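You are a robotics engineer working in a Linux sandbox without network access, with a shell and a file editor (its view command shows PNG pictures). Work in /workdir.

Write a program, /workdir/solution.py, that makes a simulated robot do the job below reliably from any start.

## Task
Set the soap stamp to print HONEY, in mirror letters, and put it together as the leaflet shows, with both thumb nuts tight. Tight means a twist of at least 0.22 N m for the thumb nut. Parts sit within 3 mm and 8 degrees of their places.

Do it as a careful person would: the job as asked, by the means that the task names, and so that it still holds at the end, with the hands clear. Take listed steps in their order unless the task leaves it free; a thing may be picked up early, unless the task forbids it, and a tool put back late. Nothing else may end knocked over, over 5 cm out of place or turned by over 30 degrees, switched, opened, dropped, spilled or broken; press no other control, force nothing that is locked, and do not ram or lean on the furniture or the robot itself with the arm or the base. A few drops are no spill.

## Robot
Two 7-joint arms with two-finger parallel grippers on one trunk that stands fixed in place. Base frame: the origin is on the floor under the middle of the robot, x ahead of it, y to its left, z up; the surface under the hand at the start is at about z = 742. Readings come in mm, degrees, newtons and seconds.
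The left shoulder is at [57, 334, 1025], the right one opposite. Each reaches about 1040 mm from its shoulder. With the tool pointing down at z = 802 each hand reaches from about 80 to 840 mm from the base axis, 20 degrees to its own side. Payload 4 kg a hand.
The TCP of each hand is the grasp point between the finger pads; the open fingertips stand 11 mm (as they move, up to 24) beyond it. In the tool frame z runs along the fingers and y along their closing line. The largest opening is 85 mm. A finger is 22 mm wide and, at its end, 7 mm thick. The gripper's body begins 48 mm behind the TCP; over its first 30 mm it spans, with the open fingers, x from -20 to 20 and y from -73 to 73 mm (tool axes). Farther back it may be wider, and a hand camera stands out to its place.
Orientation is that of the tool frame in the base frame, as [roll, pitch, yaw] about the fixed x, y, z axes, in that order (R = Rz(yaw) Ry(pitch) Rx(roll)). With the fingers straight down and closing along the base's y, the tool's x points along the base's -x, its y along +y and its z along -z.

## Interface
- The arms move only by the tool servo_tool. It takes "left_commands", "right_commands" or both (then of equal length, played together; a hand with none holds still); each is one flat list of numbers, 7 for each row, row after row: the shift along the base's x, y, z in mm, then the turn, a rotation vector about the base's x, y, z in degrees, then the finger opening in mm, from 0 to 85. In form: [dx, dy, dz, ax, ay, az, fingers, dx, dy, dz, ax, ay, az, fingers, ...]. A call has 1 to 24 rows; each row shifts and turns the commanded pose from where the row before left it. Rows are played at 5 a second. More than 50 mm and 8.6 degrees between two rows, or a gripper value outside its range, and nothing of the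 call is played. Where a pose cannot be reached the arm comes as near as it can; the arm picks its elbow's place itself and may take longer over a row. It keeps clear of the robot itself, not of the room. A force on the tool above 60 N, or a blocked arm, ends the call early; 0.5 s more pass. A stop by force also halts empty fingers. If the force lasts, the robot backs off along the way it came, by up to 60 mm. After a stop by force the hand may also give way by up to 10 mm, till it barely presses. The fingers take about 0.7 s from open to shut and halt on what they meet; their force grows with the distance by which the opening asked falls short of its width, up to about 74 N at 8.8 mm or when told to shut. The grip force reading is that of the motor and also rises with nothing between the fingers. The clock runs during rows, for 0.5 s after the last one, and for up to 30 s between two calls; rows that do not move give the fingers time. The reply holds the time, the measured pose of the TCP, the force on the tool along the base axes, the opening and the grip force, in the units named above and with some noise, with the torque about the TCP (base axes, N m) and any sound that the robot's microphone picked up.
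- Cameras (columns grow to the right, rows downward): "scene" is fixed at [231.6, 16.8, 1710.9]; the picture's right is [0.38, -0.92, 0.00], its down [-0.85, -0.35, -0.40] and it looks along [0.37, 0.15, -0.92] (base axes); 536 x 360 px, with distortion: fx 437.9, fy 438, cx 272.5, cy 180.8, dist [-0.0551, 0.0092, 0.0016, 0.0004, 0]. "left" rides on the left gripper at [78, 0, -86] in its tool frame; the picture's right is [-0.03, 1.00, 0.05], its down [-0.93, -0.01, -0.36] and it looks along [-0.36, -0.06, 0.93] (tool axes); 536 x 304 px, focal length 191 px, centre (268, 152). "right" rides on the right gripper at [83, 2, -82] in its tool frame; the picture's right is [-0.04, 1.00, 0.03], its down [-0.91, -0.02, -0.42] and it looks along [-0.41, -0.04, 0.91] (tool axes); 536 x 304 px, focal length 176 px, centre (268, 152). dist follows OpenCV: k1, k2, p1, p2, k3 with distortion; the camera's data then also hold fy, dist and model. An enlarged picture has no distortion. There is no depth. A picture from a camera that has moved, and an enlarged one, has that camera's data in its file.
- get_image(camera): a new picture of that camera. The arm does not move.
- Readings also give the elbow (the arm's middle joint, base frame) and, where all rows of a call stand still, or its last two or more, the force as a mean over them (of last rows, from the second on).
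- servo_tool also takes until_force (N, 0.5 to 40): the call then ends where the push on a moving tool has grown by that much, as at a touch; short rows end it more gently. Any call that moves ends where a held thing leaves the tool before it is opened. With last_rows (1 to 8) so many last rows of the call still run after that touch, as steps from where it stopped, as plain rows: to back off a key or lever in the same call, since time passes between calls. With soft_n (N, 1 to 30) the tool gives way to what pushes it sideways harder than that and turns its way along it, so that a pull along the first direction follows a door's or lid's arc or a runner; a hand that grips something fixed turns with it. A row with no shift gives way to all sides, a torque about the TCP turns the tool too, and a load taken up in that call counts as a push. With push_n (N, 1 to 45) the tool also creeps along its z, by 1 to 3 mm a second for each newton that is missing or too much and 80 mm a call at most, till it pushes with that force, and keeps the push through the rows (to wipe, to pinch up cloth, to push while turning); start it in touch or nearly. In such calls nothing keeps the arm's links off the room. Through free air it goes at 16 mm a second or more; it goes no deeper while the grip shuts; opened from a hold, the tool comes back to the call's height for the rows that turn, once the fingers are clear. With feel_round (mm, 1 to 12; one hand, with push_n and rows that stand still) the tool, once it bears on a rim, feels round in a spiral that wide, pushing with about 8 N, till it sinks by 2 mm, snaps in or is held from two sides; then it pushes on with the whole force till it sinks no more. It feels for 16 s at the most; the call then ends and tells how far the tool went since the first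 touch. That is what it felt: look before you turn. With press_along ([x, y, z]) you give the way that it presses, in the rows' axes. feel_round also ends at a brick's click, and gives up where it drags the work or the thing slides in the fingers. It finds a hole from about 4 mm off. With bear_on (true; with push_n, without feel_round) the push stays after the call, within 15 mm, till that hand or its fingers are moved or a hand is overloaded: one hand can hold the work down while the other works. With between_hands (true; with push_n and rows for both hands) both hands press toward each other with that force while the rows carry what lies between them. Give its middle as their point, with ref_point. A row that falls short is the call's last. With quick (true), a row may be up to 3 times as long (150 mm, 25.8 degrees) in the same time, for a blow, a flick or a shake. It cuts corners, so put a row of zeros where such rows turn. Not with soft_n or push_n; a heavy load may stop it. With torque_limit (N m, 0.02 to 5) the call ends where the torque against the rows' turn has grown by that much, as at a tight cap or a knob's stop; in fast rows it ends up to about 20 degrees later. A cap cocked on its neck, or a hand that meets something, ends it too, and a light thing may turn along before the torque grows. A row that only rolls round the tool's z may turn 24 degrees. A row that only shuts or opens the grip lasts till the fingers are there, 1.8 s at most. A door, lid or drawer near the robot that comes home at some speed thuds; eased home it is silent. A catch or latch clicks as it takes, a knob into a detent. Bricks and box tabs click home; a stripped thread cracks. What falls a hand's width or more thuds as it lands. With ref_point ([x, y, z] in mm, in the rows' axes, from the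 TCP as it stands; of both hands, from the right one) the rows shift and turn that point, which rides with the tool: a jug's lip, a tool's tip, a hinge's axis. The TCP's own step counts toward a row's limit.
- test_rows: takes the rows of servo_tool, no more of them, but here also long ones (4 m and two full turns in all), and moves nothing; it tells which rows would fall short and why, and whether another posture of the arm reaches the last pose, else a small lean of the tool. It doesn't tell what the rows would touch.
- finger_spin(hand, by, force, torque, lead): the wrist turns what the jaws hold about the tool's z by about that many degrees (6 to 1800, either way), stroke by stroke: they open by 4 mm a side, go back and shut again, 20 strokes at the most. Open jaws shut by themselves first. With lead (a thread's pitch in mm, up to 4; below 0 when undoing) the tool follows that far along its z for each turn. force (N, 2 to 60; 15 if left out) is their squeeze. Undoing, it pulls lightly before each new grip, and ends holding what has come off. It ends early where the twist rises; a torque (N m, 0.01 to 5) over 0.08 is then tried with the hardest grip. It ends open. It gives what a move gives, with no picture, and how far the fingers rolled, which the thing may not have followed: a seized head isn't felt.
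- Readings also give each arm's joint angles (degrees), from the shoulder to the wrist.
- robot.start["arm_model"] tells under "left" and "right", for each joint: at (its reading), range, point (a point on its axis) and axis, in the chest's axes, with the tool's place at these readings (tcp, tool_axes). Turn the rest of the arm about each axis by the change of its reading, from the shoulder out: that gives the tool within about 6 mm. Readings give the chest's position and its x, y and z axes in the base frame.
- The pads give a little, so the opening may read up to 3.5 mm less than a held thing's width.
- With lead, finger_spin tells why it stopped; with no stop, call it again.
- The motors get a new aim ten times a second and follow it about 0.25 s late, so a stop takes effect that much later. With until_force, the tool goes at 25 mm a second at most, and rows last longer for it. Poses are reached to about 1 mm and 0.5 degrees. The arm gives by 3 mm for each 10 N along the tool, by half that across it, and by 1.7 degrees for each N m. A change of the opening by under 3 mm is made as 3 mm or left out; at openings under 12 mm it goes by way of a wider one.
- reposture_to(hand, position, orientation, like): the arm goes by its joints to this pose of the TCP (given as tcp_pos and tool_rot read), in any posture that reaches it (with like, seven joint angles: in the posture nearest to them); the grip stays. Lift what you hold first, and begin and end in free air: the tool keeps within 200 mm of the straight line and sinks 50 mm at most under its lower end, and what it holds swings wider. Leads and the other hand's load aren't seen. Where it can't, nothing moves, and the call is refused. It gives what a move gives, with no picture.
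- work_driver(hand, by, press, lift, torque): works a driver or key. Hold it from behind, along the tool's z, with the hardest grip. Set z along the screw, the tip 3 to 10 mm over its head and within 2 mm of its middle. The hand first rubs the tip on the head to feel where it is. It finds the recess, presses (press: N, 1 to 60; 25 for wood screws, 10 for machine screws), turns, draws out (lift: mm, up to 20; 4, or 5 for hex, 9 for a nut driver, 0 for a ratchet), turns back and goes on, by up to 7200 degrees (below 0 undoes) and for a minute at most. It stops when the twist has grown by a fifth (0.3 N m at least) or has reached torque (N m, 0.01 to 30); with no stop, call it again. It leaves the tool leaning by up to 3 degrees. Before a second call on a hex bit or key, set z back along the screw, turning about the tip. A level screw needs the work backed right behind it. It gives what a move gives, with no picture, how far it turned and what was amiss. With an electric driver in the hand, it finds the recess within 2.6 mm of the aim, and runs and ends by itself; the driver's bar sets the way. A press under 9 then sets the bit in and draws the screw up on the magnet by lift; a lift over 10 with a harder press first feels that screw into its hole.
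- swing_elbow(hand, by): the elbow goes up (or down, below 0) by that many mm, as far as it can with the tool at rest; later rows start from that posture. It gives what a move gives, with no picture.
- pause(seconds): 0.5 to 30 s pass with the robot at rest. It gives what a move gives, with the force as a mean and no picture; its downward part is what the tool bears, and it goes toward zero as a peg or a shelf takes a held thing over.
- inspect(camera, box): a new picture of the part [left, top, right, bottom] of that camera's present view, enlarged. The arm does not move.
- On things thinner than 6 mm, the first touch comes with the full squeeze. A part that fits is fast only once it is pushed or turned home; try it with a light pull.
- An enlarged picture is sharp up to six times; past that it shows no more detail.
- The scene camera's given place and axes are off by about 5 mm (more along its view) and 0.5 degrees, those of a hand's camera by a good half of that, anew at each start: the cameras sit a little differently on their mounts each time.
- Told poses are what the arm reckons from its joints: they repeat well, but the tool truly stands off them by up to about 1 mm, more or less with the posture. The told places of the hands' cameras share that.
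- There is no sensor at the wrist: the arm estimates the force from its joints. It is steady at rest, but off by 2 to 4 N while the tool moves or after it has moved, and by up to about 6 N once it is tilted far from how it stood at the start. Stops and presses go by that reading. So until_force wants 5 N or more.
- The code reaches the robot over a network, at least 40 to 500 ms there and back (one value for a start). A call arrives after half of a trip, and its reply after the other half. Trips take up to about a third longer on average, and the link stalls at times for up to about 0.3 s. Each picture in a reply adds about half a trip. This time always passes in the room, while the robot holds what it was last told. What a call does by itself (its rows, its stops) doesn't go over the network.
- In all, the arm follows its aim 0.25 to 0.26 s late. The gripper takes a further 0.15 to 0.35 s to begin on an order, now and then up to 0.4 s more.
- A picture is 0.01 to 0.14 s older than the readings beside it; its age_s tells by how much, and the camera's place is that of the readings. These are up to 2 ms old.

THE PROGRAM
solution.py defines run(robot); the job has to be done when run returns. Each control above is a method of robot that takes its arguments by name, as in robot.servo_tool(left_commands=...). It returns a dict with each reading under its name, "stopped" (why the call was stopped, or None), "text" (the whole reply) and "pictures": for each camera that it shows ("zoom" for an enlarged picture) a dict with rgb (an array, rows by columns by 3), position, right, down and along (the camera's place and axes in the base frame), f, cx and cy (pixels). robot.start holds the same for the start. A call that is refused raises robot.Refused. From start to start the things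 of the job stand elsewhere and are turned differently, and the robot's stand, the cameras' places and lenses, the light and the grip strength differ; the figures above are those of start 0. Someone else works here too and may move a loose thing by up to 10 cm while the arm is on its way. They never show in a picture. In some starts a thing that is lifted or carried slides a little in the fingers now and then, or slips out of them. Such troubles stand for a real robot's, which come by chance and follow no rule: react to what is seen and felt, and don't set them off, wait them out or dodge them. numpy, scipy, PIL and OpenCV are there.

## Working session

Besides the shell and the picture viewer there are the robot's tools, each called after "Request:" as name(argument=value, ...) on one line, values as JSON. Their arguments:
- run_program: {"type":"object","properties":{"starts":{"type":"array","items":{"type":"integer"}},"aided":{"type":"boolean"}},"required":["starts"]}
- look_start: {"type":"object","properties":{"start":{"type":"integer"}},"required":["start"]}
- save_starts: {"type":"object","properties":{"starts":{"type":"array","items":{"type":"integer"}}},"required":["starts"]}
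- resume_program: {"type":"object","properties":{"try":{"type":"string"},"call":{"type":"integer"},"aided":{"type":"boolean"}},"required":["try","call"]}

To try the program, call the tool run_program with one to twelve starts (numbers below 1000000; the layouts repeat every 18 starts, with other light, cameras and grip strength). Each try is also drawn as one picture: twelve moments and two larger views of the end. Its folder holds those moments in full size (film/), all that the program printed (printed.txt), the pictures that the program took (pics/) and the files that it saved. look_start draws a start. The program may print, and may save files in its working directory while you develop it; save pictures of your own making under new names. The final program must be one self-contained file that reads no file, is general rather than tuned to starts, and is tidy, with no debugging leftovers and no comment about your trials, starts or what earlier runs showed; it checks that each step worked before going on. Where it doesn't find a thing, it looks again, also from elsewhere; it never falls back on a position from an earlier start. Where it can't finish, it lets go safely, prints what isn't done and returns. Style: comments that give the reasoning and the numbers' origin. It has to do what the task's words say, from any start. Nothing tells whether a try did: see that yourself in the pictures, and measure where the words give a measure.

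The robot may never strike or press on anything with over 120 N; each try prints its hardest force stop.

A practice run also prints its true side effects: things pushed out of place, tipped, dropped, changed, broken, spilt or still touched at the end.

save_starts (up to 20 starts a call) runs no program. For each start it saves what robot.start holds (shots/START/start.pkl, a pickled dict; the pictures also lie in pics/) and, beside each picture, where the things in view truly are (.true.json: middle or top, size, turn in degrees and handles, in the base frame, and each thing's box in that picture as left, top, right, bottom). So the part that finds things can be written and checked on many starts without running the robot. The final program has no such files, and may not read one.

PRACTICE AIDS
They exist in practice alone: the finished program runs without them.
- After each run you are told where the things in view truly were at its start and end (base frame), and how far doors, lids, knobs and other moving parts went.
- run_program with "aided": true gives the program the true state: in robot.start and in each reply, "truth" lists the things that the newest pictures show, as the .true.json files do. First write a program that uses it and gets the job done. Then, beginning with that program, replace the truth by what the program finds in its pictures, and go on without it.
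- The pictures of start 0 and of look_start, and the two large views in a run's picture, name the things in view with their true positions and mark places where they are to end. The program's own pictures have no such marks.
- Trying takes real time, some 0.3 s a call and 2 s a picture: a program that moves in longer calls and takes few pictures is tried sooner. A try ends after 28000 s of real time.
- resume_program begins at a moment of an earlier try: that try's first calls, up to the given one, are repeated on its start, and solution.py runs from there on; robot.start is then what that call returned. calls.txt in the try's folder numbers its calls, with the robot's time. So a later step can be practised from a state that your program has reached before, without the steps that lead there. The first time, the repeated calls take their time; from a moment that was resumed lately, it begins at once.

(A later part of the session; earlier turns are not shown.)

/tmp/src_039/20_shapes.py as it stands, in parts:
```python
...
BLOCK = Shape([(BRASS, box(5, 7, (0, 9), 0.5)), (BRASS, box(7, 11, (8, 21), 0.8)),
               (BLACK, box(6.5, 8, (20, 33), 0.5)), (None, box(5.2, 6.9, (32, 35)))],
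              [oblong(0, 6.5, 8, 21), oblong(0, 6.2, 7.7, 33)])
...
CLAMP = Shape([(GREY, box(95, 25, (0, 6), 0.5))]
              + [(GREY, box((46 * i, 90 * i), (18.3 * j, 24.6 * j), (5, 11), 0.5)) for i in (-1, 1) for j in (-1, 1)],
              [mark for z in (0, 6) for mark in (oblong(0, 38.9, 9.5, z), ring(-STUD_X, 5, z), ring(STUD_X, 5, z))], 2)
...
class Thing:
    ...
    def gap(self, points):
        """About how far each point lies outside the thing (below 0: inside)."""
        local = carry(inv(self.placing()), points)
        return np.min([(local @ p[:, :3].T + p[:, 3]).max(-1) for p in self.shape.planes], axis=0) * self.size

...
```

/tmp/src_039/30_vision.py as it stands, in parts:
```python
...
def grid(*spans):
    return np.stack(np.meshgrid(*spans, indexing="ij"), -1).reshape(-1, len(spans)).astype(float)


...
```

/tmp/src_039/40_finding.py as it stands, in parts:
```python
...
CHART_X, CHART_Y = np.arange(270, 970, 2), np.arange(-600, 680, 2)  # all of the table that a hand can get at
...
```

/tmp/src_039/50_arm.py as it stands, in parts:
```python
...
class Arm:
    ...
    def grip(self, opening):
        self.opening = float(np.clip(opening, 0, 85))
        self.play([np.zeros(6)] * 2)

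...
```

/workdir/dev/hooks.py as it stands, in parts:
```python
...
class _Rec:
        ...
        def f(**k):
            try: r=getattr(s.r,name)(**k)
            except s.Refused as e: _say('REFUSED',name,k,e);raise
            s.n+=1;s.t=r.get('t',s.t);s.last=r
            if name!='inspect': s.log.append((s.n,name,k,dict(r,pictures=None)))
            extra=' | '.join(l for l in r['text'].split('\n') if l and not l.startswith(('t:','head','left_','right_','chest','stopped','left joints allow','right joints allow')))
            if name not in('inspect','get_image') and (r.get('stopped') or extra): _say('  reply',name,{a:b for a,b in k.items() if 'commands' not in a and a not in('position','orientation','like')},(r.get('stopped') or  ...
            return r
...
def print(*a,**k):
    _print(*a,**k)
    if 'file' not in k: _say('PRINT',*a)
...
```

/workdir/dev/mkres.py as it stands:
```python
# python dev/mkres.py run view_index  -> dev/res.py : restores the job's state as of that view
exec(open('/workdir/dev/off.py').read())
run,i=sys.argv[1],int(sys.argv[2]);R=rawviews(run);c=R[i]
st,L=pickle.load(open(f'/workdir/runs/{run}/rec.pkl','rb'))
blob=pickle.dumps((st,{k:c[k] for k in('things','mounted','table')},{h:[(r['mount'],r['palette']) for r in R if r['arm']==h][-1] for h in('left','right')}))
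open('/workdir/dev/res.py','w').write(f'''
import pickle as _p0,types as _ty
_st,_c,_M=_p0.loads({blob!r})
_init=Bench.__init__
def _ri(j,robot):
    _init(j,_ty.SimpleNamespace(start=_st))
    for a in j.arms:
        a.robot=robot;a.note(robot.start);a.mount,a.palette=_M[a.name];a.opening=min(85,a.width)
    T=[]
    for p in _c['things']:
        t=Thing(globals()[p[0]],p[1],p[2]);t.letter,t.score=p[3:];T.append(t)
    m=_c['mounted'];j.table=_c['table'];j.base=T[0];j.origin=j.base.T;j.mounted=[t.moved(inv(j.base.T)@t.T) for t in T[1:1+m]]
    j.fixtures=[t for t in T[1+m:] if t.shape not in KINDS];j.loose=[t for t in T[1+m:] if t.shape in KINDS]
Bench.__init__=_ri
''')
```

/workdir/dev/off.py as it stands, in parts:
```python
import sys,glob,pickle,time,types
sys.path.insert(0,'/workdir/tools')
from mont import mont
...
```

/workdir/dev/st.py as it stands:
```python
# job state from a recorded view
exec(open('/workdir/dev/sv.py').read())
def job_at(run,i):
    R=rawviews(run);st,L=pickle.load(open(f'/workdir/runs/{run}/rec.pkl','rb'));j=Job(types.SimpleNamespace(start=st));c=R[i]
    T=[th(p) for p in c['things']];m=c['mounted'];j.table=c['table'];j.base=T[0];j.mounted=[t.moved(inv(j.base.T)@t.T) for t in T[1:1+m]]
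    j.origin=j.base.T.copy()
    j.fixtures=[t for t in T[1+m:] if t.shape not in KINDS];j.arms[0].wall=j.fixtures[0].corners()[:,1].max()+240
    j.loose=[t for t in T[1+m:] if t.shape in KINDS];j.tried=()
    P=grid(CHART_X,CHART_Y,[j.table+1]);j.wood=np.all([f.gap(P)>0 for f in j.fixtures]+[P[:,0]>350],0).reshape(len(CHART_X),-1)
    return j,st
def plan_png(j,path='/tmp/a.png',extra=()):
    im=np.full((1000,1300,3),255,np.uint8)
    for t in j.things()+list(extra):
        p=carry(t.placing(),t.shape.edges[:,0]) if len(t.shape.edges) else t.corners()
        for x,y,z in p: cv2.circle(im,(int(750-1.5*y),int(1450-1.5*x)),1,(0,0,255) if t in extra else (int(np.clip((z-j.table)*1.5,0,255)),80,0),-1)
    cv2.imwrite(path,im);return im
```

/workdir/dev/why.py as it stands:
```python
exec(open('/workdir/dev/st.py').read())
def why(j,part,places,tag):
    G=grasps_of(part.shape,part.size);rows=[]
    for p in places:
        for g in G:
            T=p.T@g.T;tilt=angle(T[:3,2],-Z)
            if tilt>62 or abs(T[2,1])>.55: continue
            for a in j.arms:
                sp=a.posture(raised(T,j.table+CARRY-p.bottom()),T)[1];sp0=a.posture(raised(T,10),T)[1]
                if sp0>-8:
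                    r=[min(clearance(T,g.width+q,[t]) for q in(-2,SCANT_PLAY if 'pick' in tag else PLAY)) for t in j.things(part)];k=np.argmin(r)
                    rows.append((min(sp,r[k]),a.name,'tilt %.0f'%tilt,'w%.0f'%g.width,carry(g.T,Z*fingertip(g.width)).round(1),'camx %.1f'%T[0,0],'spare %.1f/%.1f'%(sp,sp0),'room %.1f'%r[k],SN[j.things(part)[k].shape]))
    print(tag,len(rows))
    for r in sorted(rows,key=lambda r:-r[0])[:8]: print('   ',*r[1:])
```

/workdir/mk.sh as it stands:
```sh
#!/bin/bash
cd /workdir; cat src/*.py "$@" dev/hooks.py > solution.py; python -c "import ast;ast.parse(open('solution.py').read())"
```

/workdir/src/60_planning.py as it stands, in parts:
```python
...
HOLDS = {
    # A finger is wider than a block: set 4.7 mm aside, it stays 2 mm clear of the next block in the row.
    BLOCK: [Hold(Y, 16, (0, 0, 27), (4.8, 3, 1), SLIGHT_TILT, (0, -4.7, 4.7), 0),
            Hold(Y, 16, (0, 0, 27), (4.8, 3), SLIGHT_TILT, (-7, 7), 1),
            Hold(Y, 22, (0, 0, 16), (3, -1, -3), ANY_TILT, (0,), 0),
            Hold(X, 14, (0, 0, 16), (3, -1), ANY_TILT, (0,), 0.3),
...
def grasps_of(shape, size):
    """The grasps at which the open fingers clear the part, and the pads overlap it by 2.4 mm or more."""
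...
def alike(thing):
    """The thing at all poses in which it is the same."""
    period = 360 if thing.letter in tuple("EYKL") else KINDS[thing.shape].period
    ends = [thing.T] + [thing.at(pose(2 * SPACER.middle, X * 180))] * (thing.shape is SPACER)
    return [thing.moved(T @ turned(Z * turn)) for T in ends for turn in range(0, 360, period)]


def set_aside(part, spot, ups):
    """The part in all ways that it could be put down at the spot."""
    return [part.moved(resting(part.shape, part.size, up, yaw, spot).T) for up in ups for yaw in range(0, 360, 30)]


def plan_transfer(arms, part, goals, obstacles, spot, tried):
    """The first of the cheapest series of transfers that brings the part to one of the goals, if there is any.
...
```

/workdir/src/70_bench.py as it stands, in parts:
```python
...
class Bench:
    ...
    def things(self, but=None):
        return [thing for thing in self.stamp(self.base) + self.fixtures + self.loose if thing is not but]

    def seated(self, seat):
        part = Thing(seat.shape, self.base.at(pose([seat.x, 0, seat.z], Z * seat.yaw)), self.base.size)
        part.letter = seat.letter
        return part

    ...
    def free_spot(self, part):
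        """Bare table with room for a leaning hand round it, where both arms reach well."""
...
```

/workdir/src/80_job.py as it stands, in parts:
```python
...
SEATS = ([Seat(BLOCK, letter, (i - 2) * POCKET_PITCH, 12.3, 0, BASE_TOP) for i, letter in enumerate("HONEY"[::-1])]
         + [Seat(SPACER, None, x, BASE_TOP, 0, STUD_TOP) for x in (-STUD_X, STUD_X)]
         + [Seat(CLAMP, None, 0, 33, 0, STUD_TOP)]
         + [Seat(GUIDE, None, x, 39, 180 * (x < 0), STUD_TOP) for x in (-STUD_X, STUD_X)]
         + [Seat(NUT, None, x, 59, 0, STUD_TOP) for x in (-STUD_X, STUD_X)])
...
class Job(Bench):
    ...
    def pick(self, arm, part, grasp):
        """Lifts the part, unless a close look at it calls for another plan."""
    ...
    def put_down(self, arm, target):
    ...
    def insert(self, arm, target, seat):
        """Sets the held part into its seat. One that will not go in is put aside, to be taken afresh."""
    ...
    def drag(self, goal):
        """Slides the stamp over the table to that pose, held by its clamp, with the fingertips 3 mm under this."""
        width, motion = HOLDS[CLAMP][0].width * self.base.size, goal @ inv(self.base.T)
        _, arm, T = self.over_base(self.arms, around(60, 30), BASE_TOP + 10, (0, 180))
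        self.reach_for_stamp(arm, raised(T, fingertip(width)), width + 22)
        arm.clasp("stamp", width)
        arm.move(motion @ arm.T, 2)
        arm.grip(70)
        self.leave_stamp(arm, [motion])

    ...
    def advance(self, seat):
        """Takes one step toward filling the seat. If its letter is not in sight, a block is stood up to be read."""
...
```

```bash
cd /workdir && python - <<'E'
import sys;sys.path.insert(0,'/workdir/tools');from ed import *
sub('80','''        arm.grip(70)
''','''        arm.grip(85)  # the hand springs on by as much as it gave
''')
E
python dev/mkres.py 039_start73 74
cat > dev/x1.py <<'E'

def _asm(j):
    j.arms[0].wall=614
    P=grid(CHART_X,CHART_Y,[j.table+1]);j.wood=np.all([f.gap(P)>0 for f in j.fixtures]+[P[:,0]>350],0).reshape(len(CHART_X),-1)
    try:
        while len(j.mounted)<4 and j.lifts<5: j.advance(SEATS[len(j.mounted)])
    except Setback as e: print(e)
Job.assemble=_asm
E
./mk.sh dev/res.py dev/x1.py
```

```text
(no output)
```

Request:
resume_program(try="039_start73", call=590, aided=true)

```text
start 73: the program ran to its end; ended at 719 s after 72 calls; force stops 0; side effects: none; picture: runs/041_start73/film.png
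truly, at the start (base frame, mm): stamp base middle [670.0, 16.0, 781.0], turned 23.0 degrees; brass letter h block middle [559.0, 180.0, 761.0], turned -146.0 degrees; brass letter o block middle [763.0, 159.0, 756.0], turned 45.0 degrees; brass letter n block middle [640.0, 150.0, 767.0], turned 172.0 degrees; brass letter e block middle [776.0, 261.0, 767.0], turned -64.0 degrees; brass letter y block middle [783.0, 241.0, 767.0], turned 28.0 degrees; window clamp middle [698.0, -242.0, 775.0], turned 69.0 degrees; black spacer middle [662.0, -156.0, 764.0], turned 7.0 degrees; red bar guide middle [623.0, -186.0, 768.0], turned -58.0 degrees; black spacer middle [541.0, -243.0, 764.0], turned 130.0 degrees; red bar guide middle [619.0, -265.0, 768.0], turned -110.0 degrees; thumb nut middle [581.0, -126.0, 765.0], turned -15.0 degrees; thumb nut middle [610.0, -319.0, 765.0], turned 19.0 degrees; brass letter l block middle [618.0, 250.0, 776.0], turned 79.0 degrees; brass letter k block middle [628.0, 292.0, 776.0], turned -101.0 degrees; type board middle [670.0, 262.0, 757.0], turned -101.0 degrees
truly, at the end (base frame, mm): stamp base middle [670.0, 15.0, 781.0], turned 23.0 degrees; brass letter h block middle [559.0, 180.0, 761.0], turned -146.0 degrees; brass letter o block middle [655.0, 9.0, 781.0], turned 23.0 degrees; brass letter n block middle [670.0, 15.0, 781.0], turned -157.0 degrees; brass letter e block middle [685.0, 22.0, 781.0], turned -157.0 degrees; brass letter y block middle [699.0, 28.0, 781.0], turned -157.0 degrees; window clamp middle [698.0, -242.0, 775.0], turned 69.0 degrees; black spacer middle [662.0, -156.0, 764.0], turned 7.0 degrees; red bar guide middle [623.0, -186.0, 768.0], turned -58.0 degrees; black spacer middle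 [541.0, -243.0, 764.0], turned 130.0 degrees; red bar guide middle [619.0, -265.0, 768.0], turned -110.0 degrees; thumb nut middle [581.0, -126.0, 765.0], turned -15.0 degrees; thumb nut middle [610.0, -319.0, 765.0], turned 19.0 degrees; brass letter k block middle [628.0, 292.0, 776.0], turned -101.0 degrees; brass letter l block middle [618.0, 250.0, 776.0], turned 79.0 degrees; type board middle [670.0, 262.0, 757.0], turned -101.0 degrees
Not done: letter block H, spacer, spacer, window clamp, bar guide, bar guide, thumb nut, thumb nut.
```

```bash
cd /workdir && cat runs/041_start73/log.txt | cut -c1-200; python dev/mkres.py 039_start77 71
cat > dev/x1.py <<'E'

HOLDS[CLAMP][1:9]=[];HOLDS[CLAMP][0]=HOLDS[CLAMP][0]._replace(cost=50)
def _asm(j):
    j.arms[0].wall=614
    P=grid(CHART_X,CHART_Y,[j.table+1]);j.wood=np.all([f.gap(P)>0 for f in j.fixtures]+[P[:,0]>350],0).reshape(len(CHART_X),-1)
    try:
        while len(j.mounted)<8 and j.lifts<3: j.advance(SEATS[len(j.mounted)])
    except Setback as e: print(e)
Job.assemble=_asm
E
./mk.sh dev/res.py dev/x1.py
```

```text
[0 0 v-1] PLAN left O [763.  159.8 757. ] y-113.9 t90.0 s0.73 -> O [450.   0. 757.] y0.0 t90.0 s0.73 w37.3 tilt 30/30 tip [ 0.7 -7.7 18.7] 
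[7 598 v1]   SEEN O [762.3 159.9 757. ] y-113.8 t90.0 s0.60 d [-0.7  0.2  0.2]
[14 609 v2]   HOLD w37.3/37.3 off [-0.6  0.2 -0.3] r-0.7
[20 624 v3]   SLIDE [-0.1 -0.1] r-0.3
[24 633 v3]   LOWER 6 short -0.0 [-0.  -0.7] F [1.5, -0.2, 7.2]
[33 644 v5]   SEEN O [449.9  -0.4 757. ] y-119.6 t90.0 s0.58 d [-0.2  0.1  0.4]
[33 644 v5] PLAN right O [449.9  -0.4 757. ] y-119.6 t90.0 s0.58 -> O [655.    9.4 781.3] y-156.6 t0.0 s0.00 w17.1 tilt 60/30 tip [ 3.5  0.  25.5] final
[38 663 v6]   LOW examine O [0.33]
[41 666 v7]   LOW examine O [0.31]
[41 666 v7]   SEEN O [450.6  -0.  757. ] y-120.1 t90.0 s0.36 d [ 0.7  0.5 -0.5]
[48 677 v8]   HOLD w17.2/17.1 off [-0.1 -0.2 -0.1] r0.3
[50 681 v8]   WAY 1 -10.5
[50 681 v8]   WAY 1 -10.5
[50 681 v8]   WAY 2 10.0
[50 681 v8]   WAY 2 10.0
[56 689 v9]   SEEK d [-0.2 -0.2 -0.2] 1.66 max 0.6
[60 693 v10]   BASE d [-0.1 -0.2 -0.2]
[63 699 v10]   reply servo_tool {'until_force': 12} stopped in row 7 (right hand): force | 
[63 699 v10]   LOWER 12 short -0.6 [-0.3 -0.3] F [-1.6, -0.6, 0.1]
[71 708 v12]   SEEN O [654.6   9.2 781.3] y-156.9 t0.0 s0.61 d [-0.   0.3 -0.1]
[71 708 v12]   SITS True [-0.3 -0.1  0. ]
[71 708 v12]   SITS True [-0.3 -0.1  0. ]
[72 719 v12] PRINT Not done: letter block H, spacer, spacer, window clamp, bar guide, bar guide, thumb nut, thumb nut.
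[72 719 v12] END real 125 cpu 12 mem 301
```

Request:
resume_program(try="039_start77", call=502, aided=true)

```text
start 77: the program ran to its end; ended at 683 s after 70 calls; force stops 0; side effects: none; picture: runs/042_start77/film.png
truly, at the start (base frame, mm): stamp base middle [650.0, 107.0, 770.0], turned -151.0 degrees; brass letter h block middle [752.0, 210.0, 758.0], turned -94.0 degrees; brass letter o block middle [722.0, 359.0, 758.0], turned 137.0 degrees; brass letter n block middle [630.0, 209.0, 758.0], turned 95.0 degrees; brass letter e block middle [573.0, 355.0, 766.0], turned 103.0 degrees; brass letter y block middle [748.0, 305.0, 758.0], turned -16.0 degrees; window clamp middle [757.0, -186.0, 765.0], turned 96.0 degrees; black spacer middle [622.0, -156.0, 755.0], turned -62.0 degrees; red bar guide middle [695.0, -164.0, 759.0], turned -73.0 degrees; black spacer middle [786.0, -29.0, 748.0], turned -113.0 degrees; red bar guide middle [689.0, -242.0, 759.0], turned 38.0 degrees; thumb nut middle [653.0, -43.0, 749.0], turned -93.0 degrees; thumb nut middle [616.0, -228.0, 757.0], turned 95.0 degrees; fittings board middle [696.0, -191.0, 751.0], turned -92.0 degrees; brass letter l block middle [590.0, 281.0, 766.0], turned 103.0 degrees; brass letter k block middle [582.0, 318.0, 766.0], turned -77.0 degrees
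truly, at the end (base frame, mm): stamp base middle [650.0, 107.0, 770.0], turned -151.0 degrees; brass letter h block middle [626.0, 93.0, 771.0], turned 30.0 degrees; brass letter n block middle [650.0, 107.0, 771.0], turned -151.0 degrees; brass letter e block middle [662.0, 114.0, 771.0], turned -150.0 degrees; brass letter y block middle [675.0, 121.0, 771.0], turned -151.0 degrees; window clamp middle [650.0, 107.0, 779.0], turned 29.0 degrees; black spacer middle [588.0, 72.0, 768.0], turned -48.0 degrees; red bar guide middle [695.0, -164.0, 759.0], turned -73.0 degrees; black spacer middle [712.0, 142.0, 768.0], turned -113.0 degrees; red bar guide middle [689.0, -242.0, 759.0], turned 38.0 degrees; thumb nut middle [653.0, -43.0, 749.0], turned -93.0 degrees; thumb nut middle [616.0, -228.0, 757.0], turned 95.0 degrees; brass letter k block middle [582.0, 318.0, 766.0], turned -77.0 degrees; brass letter l block middle [590.0, 281.0, 766.0], turned 103.0 degrees; type board middle [628.0, 309.0, 749.0], turned -77.0 degrees
Not done: bar guide, bar guide, thumb nut, thumb nut.
```

```bash
cd /workdir && cat runs/042_start77/log.txt | cut -c1-200; python dev/mkres.py 039_start73 74
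cat > dev/x1.py <<'E'

_ALL=list(HOLDS[BLOCK])
def _asm(j):
    j.arms[0].wall=614
    P=grid(CHART_X,CHART_Y,[j.table+1]);j.wood=np.all([f.gap(P)>0 for f in j.fixtures]+[P[:,0]>350],0).reshape(len(CHART_X),-1)
    for k in (2,5,6,7,8):
        HOLDS[BLOCK]=[_ALL[k]];grasps_of.cache_clear()
        part=[t for t in j.loose if t.letter=='O'][0]
        try:
            spot=j.free_spot(part)
            t=plan_transfer(j.arms,part,set_aside(part,spot,[X,-X] if k<7 else [Z]),j.things(part),spot,())
            if t and j.pick(t.arm,setattr(part,'T',t.part.T) or part,t.grasp): j.put_down(t.arm,t.target)
        except Setback as e: print(e);return
    HOLDS[BLOCK]=[_ALL[1]];grasps_of.cache_clear()
    try:
        while len(j.mounted)<4 and j.lifts<8: j.advance(SEATS[len(j.mounted)])
    except Setback as e: print(e)
Job.assemble=_asm
E
./mk.sh dev/res.py dev/x1.py
```

```text
[0 0 v-1] PLAN right clamp [ 757.2 -185.8  764.2] y95.7 t0.0 s0.51 -> clamp [649.3 106.1 779.2] y29.5 t0.0 s0.00 w47.6 tilt 0/0 tip [-57.2   0.    5.7] final
[12 619 v1]   SEEN clamp [ 757.3 -186.8  764.2] y95.7 t0.0 s0.65 d [ 0.1 -1.  -0. ]
[26 631 v2]   HOLD w46.7/47.6 off [ 1.2 -0.   0. ] r-0.5
[38 644 v3]   SEEK d [ 0.8  0.6 -0.1] 4.52 max 1.1
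[49 653 v4]   SLIDE [ 0.  -0.2] r0.0
[49 653 v4]   BASE d [ 0.7  0.5 -0.2]
[55 665 v4]   LOWER 12 short -0.2 [-0.   0.1] F [-1.7, -3.3, 2.2]
[68 677 v6]   SEEN clamp [649.9 106.3 779.2] y29.1 t0.0 s0.51 d [-0.  -0.4 -0.2]
[68 677 v6]   SITS True [-0.1 -0.3  0. ]
[68 677 v6]   SITS True [-0.1 -0.3  0. ]
[70 683 v6] PRINT Not done: bar guide, bar guide, thumb nut, thumb nut.
[70 683 v6] END real 80 cpu 10 mem 239
```

Request:
resume_program(try="039_start73", call=590, aided=true)

```text
start 73: the program ran to its end; ended at 903 s after 222 calls; force stops 0; side effects: none; picture: runs/043_start73/film.png
truly, at the start (base frame, mm): stamp base middle [670.0, 16.0, 781.0], turned 23.0 degrees; brass letter h block middle [559.0, 180.0, 761.0], turned -146.0 degrees; brass letter o block middle [763.0, 159.0, 756.0], turned 45.0 degrees; brass letter n block middle [640.0, 150.0, 767.0], turned 172.0 degrees; brass letter e block middle [776.0, 261.0, 767.0], turned -64.0 degrees; brass letter y block middle [783.0, 241.0, 767.0], turned 28.0 degrees; window clamp middle [698.0, -242.0, 775.0], turned 69.0 degrees; black spacer middle [662.0, -156.0, 764.0], turned 7.0 degrees; red bar guide middle [623.0, -186.0, 768.0], turned -58.0 degrees; black spacer middle [541.0, -243.0, 764.0], turned 130.0 degrees; red bar guide middle [619.0, -265.0, 768.0], turned -110.0 degrees; thumb nut middle [581.0, -126.0, 765.0], turned -15.0 degrees; thumb nut middle [610.0, -319.0, 765.0], turned 19.0 degrees; brass letter l block middle [618.0, 250.0, 776.0], turned 79.0 degrees; brass letter k block middle [628.0, 292.0, 776.0], turned -101.0 degrees; type board middle [670.0, 262.0, 757.0], turned -101.0 degrees
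truly, at the end (base frame, mm): stamp base middle [670.0, 15.0, 781.0], turned 23.0 degrees; brass letter h block middle [559.0, 180.0, 761.0], turned -146.0 degrees; brass letter o block middle [655.0, 9.0, 781.0], turned 23.0 degrees; brass letter n block middle [670.0, 15.0, 781.0], turned -157.0 degrees; brass letter e block middle [685.0, 22.0, 781.0], turned -157.0 degrees; brass letter y block middle [699.0, 28.0, 781.0], turned -157.0 degrees; window clamp middle [698.0, -242.0, 775.0], turned 69.0 degrees; black spacer middle [662.0, -156.0, 764.0], turned 7.0 degrees; red bar guide middle [623.0, -186.0, 768.0], turned -58.0 degrees; black spacer middle [541.0, -243.0, 764.0], turned 130.0 degrees; red bar guide middle [619.0, -265.0, 768.0], turned -110.0 degrees; thumb nut middle [581.0, -126.0, 765.0], turned -15.0 degrees; thumb nut middle [610.0, -319.0, 765.0], turned 19.0 degrees; brass letter k block middle [628.0, 292.0, 776.0], turned -101.0 degrees; brass letter l block middle [618.0, 250.0, 776.0], turned 79.0 degrees; type board middle [670.0, 262.0, 757.0], turned -101.0 degrees
Not done: letter block H, spacer, spacer, window clamp, bar guide, bar guide, thumb nut, thumb nut.
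```

```bash
cd /workdir && cat runs/043_start73/log.txt | grep -v WAY | cut -c1-200; python - <<'E'
exec(open('/workdir/dev/why.py').read())
j,st=job_at('039_start77',71)
HOLDS[CLAMP][0:9]=[]
p=[t for t in j.loose if t.shape is CLAMP][0];print(len(grasps_of(CLAMP,p.size)))
why(j,p,alike(p),'pick');why(j,p,alike(j.seated(SEATS[7])),'goal')
E
```

```text
[0 0 v-1] PLAN left O [763.  159.8 757. ] y-113.9 t90.0 s0.73 -> O [450.   0. 757.] y0.0 t90.0 s0.73 w23.5 tilt 15/15 tip [ 3.1  0.  17.9] final
[7 591 v1]   SEEN O [762.8 159.6 757. ] y-114.4 t90.0 s0.45 d [-0.1 -0.3 -0.4]
[14 603 v2]   HOLD w23.8/23.5 off [ 0.6 -0.   0. ] r-0.5
[19 613 v3]   SLIDE [-1.2  3.2] r-2.8
[27 625 v3]   reply servo_tool {'until_force': 6} stopped in row 5 (left hand): force | 
[27 625 v3]   LOWER 6 short -0.2 [0.6 0. ] F [-0.4, -0.7, 0.5]
[35 635 v5]   SEEN O [450.5   0.2 757. ] y-59.6 t90.0 s0.52 d [0.1 0.1 0.4]
[35 635 v5] PLAN left O [450.5   0.2 757. ] y-59.6 t90.0 s0.52 -> O [450.   0. 757.] y0.0 t90.0 s0.52 w17.1 tilt 0/0 tip [-3.2  0.  35.7] final
[42 643 v7]   SEEN O [450.6   0.2 757. ] y-59.7 t90.0 s0.57 d [ 0.1 -0.1 -0.1]
[49 653 v8]   HOLD w17.2/17.1 off [ 0.3 -0.3  0.3] r0.6
[55 659 v9]   SLIDE [-0.2  0.3] r-0.3
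[63 672 v9]   LOWER 6 short -0.3 [-0.4 -0.5] F [1.8, -0.9, 5.7]
[72 682 v11]   SEEN O [449.5  -0.3 757. ] y149.7 t90.0 s0.56 d [0.  0.3 0.8]
[72 682 v11] PLAN left O [449.5  -0.3 757. ] y149.7 t90.0 s0.56 -> O [450.   0. 757.] y0.0 t90.0 s0.56 w14.9 tilt 0/0 tip [-3.2  0.  -4.8] final
[79 689 v13]   SEEN O [449.9  -0.4 757. ] y149.7 t90.0 s0.56 d [ 0.3 -0.  -0.1]
[86 700 v14]   HOLD w14.9/14.9 off [ 0.2  0.1 -0.5] r1.2
[97 716 v15]   LOWER 6 short 0.3 [ 0.1 -0.3] F [-0.8, 0.4, 6.6]
[106 727 v17]   SEEN O [450.1  -0.1 757. ] y23.9 t90.0 s0.56 d [ 0.   0.2 -0.1]
[106 727 v17] PLAN right O [450.1  -0.1 757. ] y23.9 t90.0 s0.56 -> O [450.    0.  768.2] y90.0 t0.0 s0.56 w23.5 tilt 60/30 tip [6.2 0.  8.2] final
[114 743 v19]   SEEN O [449.    0.7 757. ] y23.7 t90.0 s0.49 d [-1.2  0.7 -0.2]
[121 754 v20]   HOLD w23.8/23.5 off [0.  0.  0.2] r0.1
[127 770 v21]   SLIDE [-0. -0.] r-0.3
[133 781 v21]   reply servo_tool {'until_force': 6} stopped in row 4 (right hand): force | 
[133 781 v21]   LOWER 6 short -0.4 [-0.7 -0. ] F [-1.9, 0.7, -0.1]
[141 790 v23]   SEEN O [449.7  -0.6 768.2] y90.4 t0.0 s0.59 d [ 0.3 -0.6  0.4]
[141 790 v23] PLAN right O [449.7  -0.6 768.2] y90.4 t0.0 s0.59 -> O [450.    0.  768.2] y150.0 t0.0 s0.59 w14.9 tilt 0/0 tip [ 0.   0.  16.5] final
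[148 802 v25]   SEEN O [449.9  -1.4 768.2] y90.0 t0.0 s0.70 d [ 0.2 -0.8 -0.4]
[155 812 v26]   HOLD w14.9/14.9 off [ 0.1 -0.1  0.1] r-0.5
[169 834 v27]   reply servo_tool {'until_force': 6} stopped in row 5 (right hand): force | 
[169 834 v27]   LOWER 6 short 0.1 [-0.1 -0.1] F [-2.3, -0.8, 1.2]
[177 843 v29]   SEEN O [450.    0.1 768.2] y149.6 t0.0 s0.72 d [ 0.2  0.1 -0.1]
[177 843 v29] PLAN left O [450.    0.1 768.2] y149.6 t0.0 s0.72 -> O [655.    9.4 781.3] y-156.6 t0.0 s0.00 w17.1 tilt 0/0 tip [ 7.   0.  23.7] final
[185 857 v31]   SEEN O [450.9   0.1 768.2] y150.1 t0.0 s0.60 d [0.9 0.  0.5]
[192 868 v32]   HOLD w17.2/17.1 off [ 0.3 -0.1 -0. ] r-0.2
[199 875 v33]   SLIDE [-0.  -0.5] r-1.3
[199 875 v33]   SEEK d [-0.  -0.  -0.1] 2.49 max 0.1
[205 880 v34]   SLIDE [-0.1 -0. ] r-0.3
[205 880 v34]   BASE d [-0.1 -0.  -0. ]
[212 889 v34]   LOWER 12 short 0.8 [ 0.3 -0.2] F [2.7, -1.6, 6.5]
[221 899 v36]   SEEN O [654.7   9.5 781.3] y-156.3 t0.0 s0.63 d [-0.7  0.3  0.3]
[221 899 v36]   SITS True [-0.3  0.1  0. ]
[221 899 v36]   SITS True [-0.3  0.1  0. ]
[222 903 v36] PRINT Not done: letter block H, spacer, spacer, window clamp, bar guide, bar guide, thumb nut, thumb nut.
[222 903 v36] END real 210 cpu 15 mem 314
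140
pick 152
    right tilt 9 w48 [ 0.   1.  -3.7] camx -0.1 spare 15.0/15.0 room -0.2 FITTINGS_BOARD
    right tilt 9 w48 [ 0.   1.  -3.7] camx 0.1 spare 15.0/15.0 room -0.2 FITTINGS_BOARD
    right tilt 9 w48 [14.3  1.  -3.7] camx -0.1 spare 15.0/15.0 room -0.2 FITTINGS_BOARD
    right tilt 9 w48 [14.3  1.  -3.7] camx 0.1 spare 15.0/15.0 room -0.2 FITTINGS_BOARD
    right tilt 9 w48 [28.6  1.  -3.7] camx -0.1 spare 15.0/15.0 room -0.2 FITTINGS_BOARD
    right tilt 9 w48 [28.6  1.  -3.7] camx 0.1 spare 15.0/15.0 room -0.2 FITTINGS_BOARD
    right tilt 9 w48 [-28.6  -1.   -3.7] camx 0.1 spare 15.0/15.0 room -0.2 FITTINGS_BOARD
    right tilt 9 w48 [-28.6  -1.   -3.7] camx -0.1 spare 15.0/15.0 room -0.2 FITTINGS_BOARD
goal 382
    left tilt 9 w48 [-28.6   1.   -3.7] camx 0.9 spare 15.0/15.0 room 3.3 BASE
    left tilt 9 w48 [-28.6   1.   -3.7] camx -0.9 spare 15.0/15.0 room 3.3 BASE
    left tilt 9 w48 [-28.6  -1.   -3.7] camx 0.9 spare 15.0/15.0 room 3.3 BASE
    left tilt 9 w48 [-28.6  -1.   -3.7] camx -0.9 spare 15.0/15.0 room 3.3 BASE
    left tilt 9 w48 [-14.3   1.   -3.7] camx 0.9 spare 15.0/15.0 room 3.3 BASE
    left tilt 9 w48 [-14.3   1.   -3.7] camx -0.9 spare 15.0/15.0 room 3.3 BASE
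    left tilt 9 w48 [-14.3  -1.   -3.7] camx 0.9 spare 15.0/15.0 room 3.3 BASE
    left tilt 9 w48 [-14.3  -1.   -3.7] camx -0.9 spare 15.0/15.0 room 3.3 BASE
```

```bash
cd /workdir && wc -l src/*.py && cat mk.sh && grep -n "Hold(" src/*.py
```

```text
   91 src/10_geometry.py
  202 src/20_shapes.py
  287 src/30_vision.py
  254 src/40_finding.py
  213 src/50_arm.py
  149 src/60_planning.py
  191 src/70_bench.py
  367 src/80_job.py
 1754 total
#!/bin/bash
cd /workdir; cat src/*.py "$@" dev/hooks.py > solution.py; python -c "import ast;ast.parse(open('solution.py').read())"
src/60_planning.py:17:    BLOCK: [Hold(Y, 16, (0, 0, 27), (4.8, 3, 1), SLIGHT_TILT, (0, -4.7, 4.7), 0),
src/60_planning.py:18:            Hold(Y, 16, (0, 0, 27), (4.8, 3), SLIGHT_TILT, (-7, 7), 1),
src/60_planning.py:19:            Hold(Y, 22, (0, 0, 16), (3, -1, -3), ANY_TILT, (0,), 0),
src/60_planning.py:20:            Hold(X, 14, (0, 0, 16), (3, -1), ANY_TILT, (0,), 0.3),
src/60_planning.py:21:            Hold(Z, 35, (0, 0, 17.5), (3, -1), ANY_TILT[::2], (0, -7, 7), 2),
src/60_planning.py:22:            Hold(Y, 16, (0, 0, 33.5), (3,), range(-120, 121, 30), (0,), 7),
src/60_planning.py:23:            Hold(Y, 14, (0, 0, -4.5), (3,), range(60, 301, 30), (0,), 7),
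src/60_planning.py:24:            Hold(Y, 22, (0, 0, 14.5), (3, -2), ANY_TILT[::2], (-9, 9), 7),
src/60_planning.py:25:            Hold(X, 14, (0, 0, 14.5), (-1, -6), ANY_TILT[::2], (0, -9, 9), 7)],
src/60_planning.py:26:    SPACER: [Hold(Y, 20, (0, 0, 6.5), (3.5, 1, -2.5), ANY_TILT, (0, -5, 5), 0),
src/60_planning.py:27:             Hold(Z, 13, (0, 0, 6.5), (4, 0), ANY_TILT[::2], (0, -5, 5), 1)],
src/60_planning.py:28:    CLAMP: [Hold(Y, 50, (x, 0, 3), (6, 1.5, -0.7, -3), SLIGHT_TILT, (0,), abs(x) / 30) for x in around(60, 15)]
src/60_planning.py:29:    + [Hold(Y, 50, (x, 0, 3), (7,), SLIGHT_TILT, (0,), 7 + abs(x) / 30, (-9, 9)) for x in around(30, 15)],
src/60_planning.py:30:    GUIDE: [Hold(Y, 36, (-13, 0, 6), (3, 0, -1.5), ANY_TILT, (0,), 0),
src/60_planning.py:31:            Hold(Y, 36, (-24, 0, 8), (1, -1), SLIGHT_TILT, (0,), 0.7),
src/60_planning.py:32:            Hold(X, 48, (-12, 0, 6), (3, -1), ANY_TILT, (0,), 1),
src/60_planning.py:33:            Hold(Z, 11, (-12, 0, 5.5), (3,), ANY_TILT, (0,), 1)],
src/60_planning.py:34:    NUT: [Hold(Y - 0.268 * X, NUT_WIDTH, (0, 0, 10.5), (2.5, 0, -2.5), ANY_TILT, (0,), 0),
src/60_planning.py:35:          Hold(Z, 16, (0, 0, 8), (6,), ANY_TILT[::2], (0,), 1),
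src/60_planning.py:36:          Hold(Y - 0.268 * X, NUT_WIDTH, (0, 0, 10.5), (0, -2.5), ANY_TILT[::2], (-7, 7), 7)],
```

```bash
cd /workdir && cat src/60_planning.py
```

```text
# ---------------------------------------------------------------------------
# Choosing the hand and the grip, and any stops on the table that are needed
# to stand a part up, to take it another way or to pass it to the other hand
# ---------------------------------------------------------------------------

PLAY = 8  # the fingers open this much wider than a part, to take it and to let it go
SCANT_PLAY = 3  # enough to take it from a tight corner, as a close look places it to 1 mm
CARRY = 95  # a part is carried this high over the table, which clears the studs by 30 mm

# across: the closing line; spot: what the fingers aim at; depths: how far their tips go past it, best first;
# tilts: about the closing line; offsets: of the fingers along their width; cost: how poor a hold it is;
# rolls: tilts of the closing line itself. Holds that cost 7 are a last resort, in a corner or far out.
Hold = collections.namedtuple("Hold", "across width spot depths tilts offsets cost rolls", defaults=[(0,)])
ANY_TILT, SLIGHT_TILT = range(-180, 180, 15), (0, -7, 7, -15, 15, -30, 30)
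HOLDS = {
    # A finger is wider than a block: set 4.7 mm aside, it stays 2 mm clear of the next block in the row.
    BLOCK: [Hold(Y, 16, (0, 0, 27), (4.8, 3, 1), SLIGHT_TILT, (0, -4.7, 4.7), 0),
            Hold(Y, 16, (0, 0, 27), (4.8, 3), SLIGHT_TILT, (-7, 7), 1),
            Hold(Y, 22, (0, 0, 16), (3, -1, -3), ANY_TILT, (0,), 0),
            Hold(X, 14, (0, 0, 16), (3, -1), ANY_TILT, (0,), 0.3),
            Hold(Z, 35, (0, 0, 17.5), (3, -1), ANY_TILT[::2], (0, -7, 7), 2),
            Hold(Y, 16, (0, 0, 33.5), (3,), range(-120, 121, 30), (0,), 7),
            Hold(Y, 14, (0, 0, -4.5), (3,), range(60, 301, 30), (0,), 7),
            Hold(Y, 22, (0, 0, 14.5), (3, -2), ANY_TILT[::2], (-9, 9), 7),
            Hold(X, 14, (0, 0, 14.5), (-1, -6), ANY_TILT[::2], (0, -9, 9), 7)],
    SPACER: [Hold(Y, 20, (0, 0, 6.5), (3.5, 1, -2.5), ANY_TILT, (0, -5, 5), 0),
             Hold(Z, 13, (0, 0, 6.5), (4, 0), ANY_TILT[::2], (0, -5, 5), 1)],
    CLAMP: [Hold(Y, 50, (x, 0, 3), (6, 1.5, -0.7, -3), SLIGHT_TILT, (0,), abs(x) / 30) for x in around(60, 15)]
    + [Hold(Y, 50, (x, 0, 3), (7,), SLIGHT_TILT, (0,), 7 + abs(x) / 30, (-9, 9)) for x in around(30, 15)],
    GUIDE: [Hold(Y, 36, (-13, 0, 6), (3, 0, -1.5), ANY_TILT, (0,), 0),
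            Hold(Y, 36, (-24, 0, 8), (1, -1), SLIGHT_TILT, (0,), 0.7),
            Hold(X, 48, (-12, 0, 6), (3, -1), ANY_TILT, (0,), 1),
            Hold(Z, 11, (-12, 0, 5.5), (3,), ANY_TILT, (0,), 1)],
    NUT: [Hold(Y - 0.268 * X, NUT_WIDTH, (0, 0, 10.5), (2.5, 0, -2.5), ANY_TILT, (0,), 0),
          Hold(Z, 16, (0, 0, 8), (6,), ANY_TILT[::2], (0,), 1),
          Hold(Y - 0.268 * X, NUT_WIDTH, (0, 0, 10.5), (0, -2.5), ANY_TILT[::2], (-7, 7), 7)],
}
# Which of a part's directions may point up at a stop on the table.
STOP_UPS = {BLOCK: [Z, X, -X, Y, -Y], SPACER: [Z, X], CLAMP: [Z], GUIDE: [Z, Y, -Y, X], NUT: [Z, -Z, X + 0.268 * Y]}
Grasp = collections.namedtuple("Grasp", "T width cost")  # T: the tool's pose in the part's frame
Transfer = collections.namedtuple("Transfer", "arm part grasp target final")


@functools.cache
def hand_points(opening):
    """Points on the hand, in the tool's frame, and the room that each is to keep."""
    parts = [(part, room) for shape, room in ((PAD, 0.4), (KNUCKLE, 1.5)) for part in fingers(shape, pose(), opening)]
    clouds = [(carry(part.T, np.r_[part.shape.skin[:, 0], part.shape.edges[::2, 0]]), room)
              for part, room in parts + [(Thing(PALM, pose()), 4)]]
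    return np.vstack([points for points, _ in clouds]), np.concatenate([np.full(len(p), room) for p, room in clouds])


def clearance(T, opening, things, table=-np.inf):
    """The room (up to 10 mm) that the hand at T has to spare from the things and the table."""
    points, room = hand_points(round(opening, 1))
    points = carry(T, points)
    least = min(10, (points[:, 2] - room).min() - table - 0.8)
    for thing in things:
        corners = thing.corners()
        near = ((points > corners.min(0) - 14) & (points < corners.max(0) + 14)).all(1)
        if near.any():
            least = min(least, (thing.gap(points[near]) - room[near]).min())
    return least


@functools.cache
def grasps_of(shape, size):
    """The grasps at which the open fingers clear the part, and the pads overlap it by 2.4 mm or more."""
    grasps, part = [], Thing(shape, pose(), size)
    for hold in HOLDS[shape]:
        down = -X if hold.across @ Z else -Z
        straight = frame(np.multiply(hold.spot, size), np.cross(hold.across, down), down)
        width = hold.width * size
        ways = itertools.product(hold.rolls, hold.tilts, (0, 180), hold.offsets, hold.depths)
        for roll, tilt, flip, offset, depth in ways:
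            T = straight @ turned(X * roll) @ turned(Y * tilt) @ turned(Z * flip)
            T = T @ pose([offset, 0, depth * size - fingertip(width)])
            if clearance(T, width + 2, [part]) > 0.3 and clearance(T @ pose(5 * Y), width, [part]) < -2.8:
                cost = hold.cost + 0.2 * (hold.depths[0] - depth) + 0.03 * abs(offset)
                grasps.append(Grasp(T, width, cost))
    return grasps


def alike(thing):
    """The thing at all poses in which it is the same."""
    period = 360 if thing.letter in tuple("EYKL") else KINDS[thing.shape].period
    ends = [thing.T] + [thing.at(pose(2 * SPACER.middle, X * 180))] * (thing.shape is SPACER)
    return [thing.moved(T @ turned(Z * turn)) for T in ends for turn in range(0, 360, period)]


def set_aside(part, spot, ups):
    """The part in all ways that it could be put down at the spot."""
    return [part.moved(resting(part.shape, part.size, up, yaw, spot).T) for up in ups for yaw in range(0, 360, 30)]


def plan_transfer(arms, part, goals, obstacles, spot, tried):
    """The first of the cheapest series of transfers that brings the part to one of the goals, if there is any.

    spot is free table for stops on the way; tried lists the tool poses that have not done the job so far.
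    """
    grasps = grasps_of(part.shape, part.size)
    starts = alike(part)
    places = starts + goals + set_aside(part, spot, STOP_UPS[part.shape])
    ends = len(starts) + len(goals)
    tools = np.array([place.T for place in places])[:, None] @ np.array([grasp.T for grasp in grasps])
    aloft = raised(tools, np.array([[spot[2] + CARRY - place.bottom()] for place in places]))
    tilt = np.degrees(np.arccos(np.clip(-tools[..., 2, 2], -1, 1)))
    allowed = (tilt < 62) & (abs(tools[..., 2, 1]) < 0.55)
    if part.shape is NUT:  # its thread starts best from an upright hand
        allowed[len(starts):ends] &= tilt[len(starts):ends] < 2

    # cost[place, arm, grasp]. Obstacles take long to check, so that is done only for what is about to be chosen.
    cost = np.full((len(places), len(arms), len(grasps)), np.inf)
    for a, arm in enumerate(arms):
        joints, spare = arm.posture(aloft[allowed], tools[allowed])
        far = norm(tools[allowed][:, :2, 3] - arm.shoulder[:2], axis=1)
        effort = (15 - spare) / 10 + ramp(far, 550, 800) + tilt[allowed] / 40 + abs(joints[:, 6]) / 400
        cost[:, a][allowed] = np.where(spare > 0, effort, np.inf)
    repeats = sum((norm((tools - T) * [60, 60, 60, 1], axis=(2, 3)) < 8 for T in tried), 0 * tilt)  # 5 degrees, 8 mm
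    cost += 0.3 * repeats[:, None] ** 2 + [grasp.cost for grasp in grasps]
    cost[ends:] += np.reshape([0.3 * (place.T[2, 2] < 0.5) for place in places[ends:]], (-1, 1, 1))  # it may roll
    checked = set()
    while True:
        still_to_go = np.full(len(places), np.inf)
        still_to_go[len(starts):ends] = 0
        for _ in range(4):
            onward = (cost + still_to_go[:, None, None])[len(starts):]
            totals = cost + onward.min(0) + 6  # a transfer more weighs as much as several awkward grips
            still_to_go = np.minimum(still_to_go, totals.min((1, 2)))
        here, series = still_to_go[:len(starts)].argmin(), []
        if still_to_go[here] == np.inf:
            return None
        while still_to_go[here] > 0:
            a, g = np.unravel_index(totals[here].argmin(), cost.shape[1:])
            there = len(starts) + onward[:, a, g].argmin()
            series.append((here, there, a, g))
            here = there
        unchecked = {(place, g) for *pair, _, g in series for place in pair} - checked
        if not unchecked:
            here, there, a, g = series[0]
            return Transfer(arms[a], places[here], grasps[g], places[there], there < ends)
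        for place, g in unchecked:
            shut, ajar, wide = (clearance(tools[place, g], grasps[g].width + play, obstacles, spot[2])
                                for play in (-2, SCANT_PLAY, PLAY))
            possible = min(shut, ajar if place < len(starts) else wide) > 0
            cost[place, :, g] += ramp(min(shut, wide), 3, 0) + 8 * (wide <= 0) if possible else np.inf
        checked |= unchecked
```

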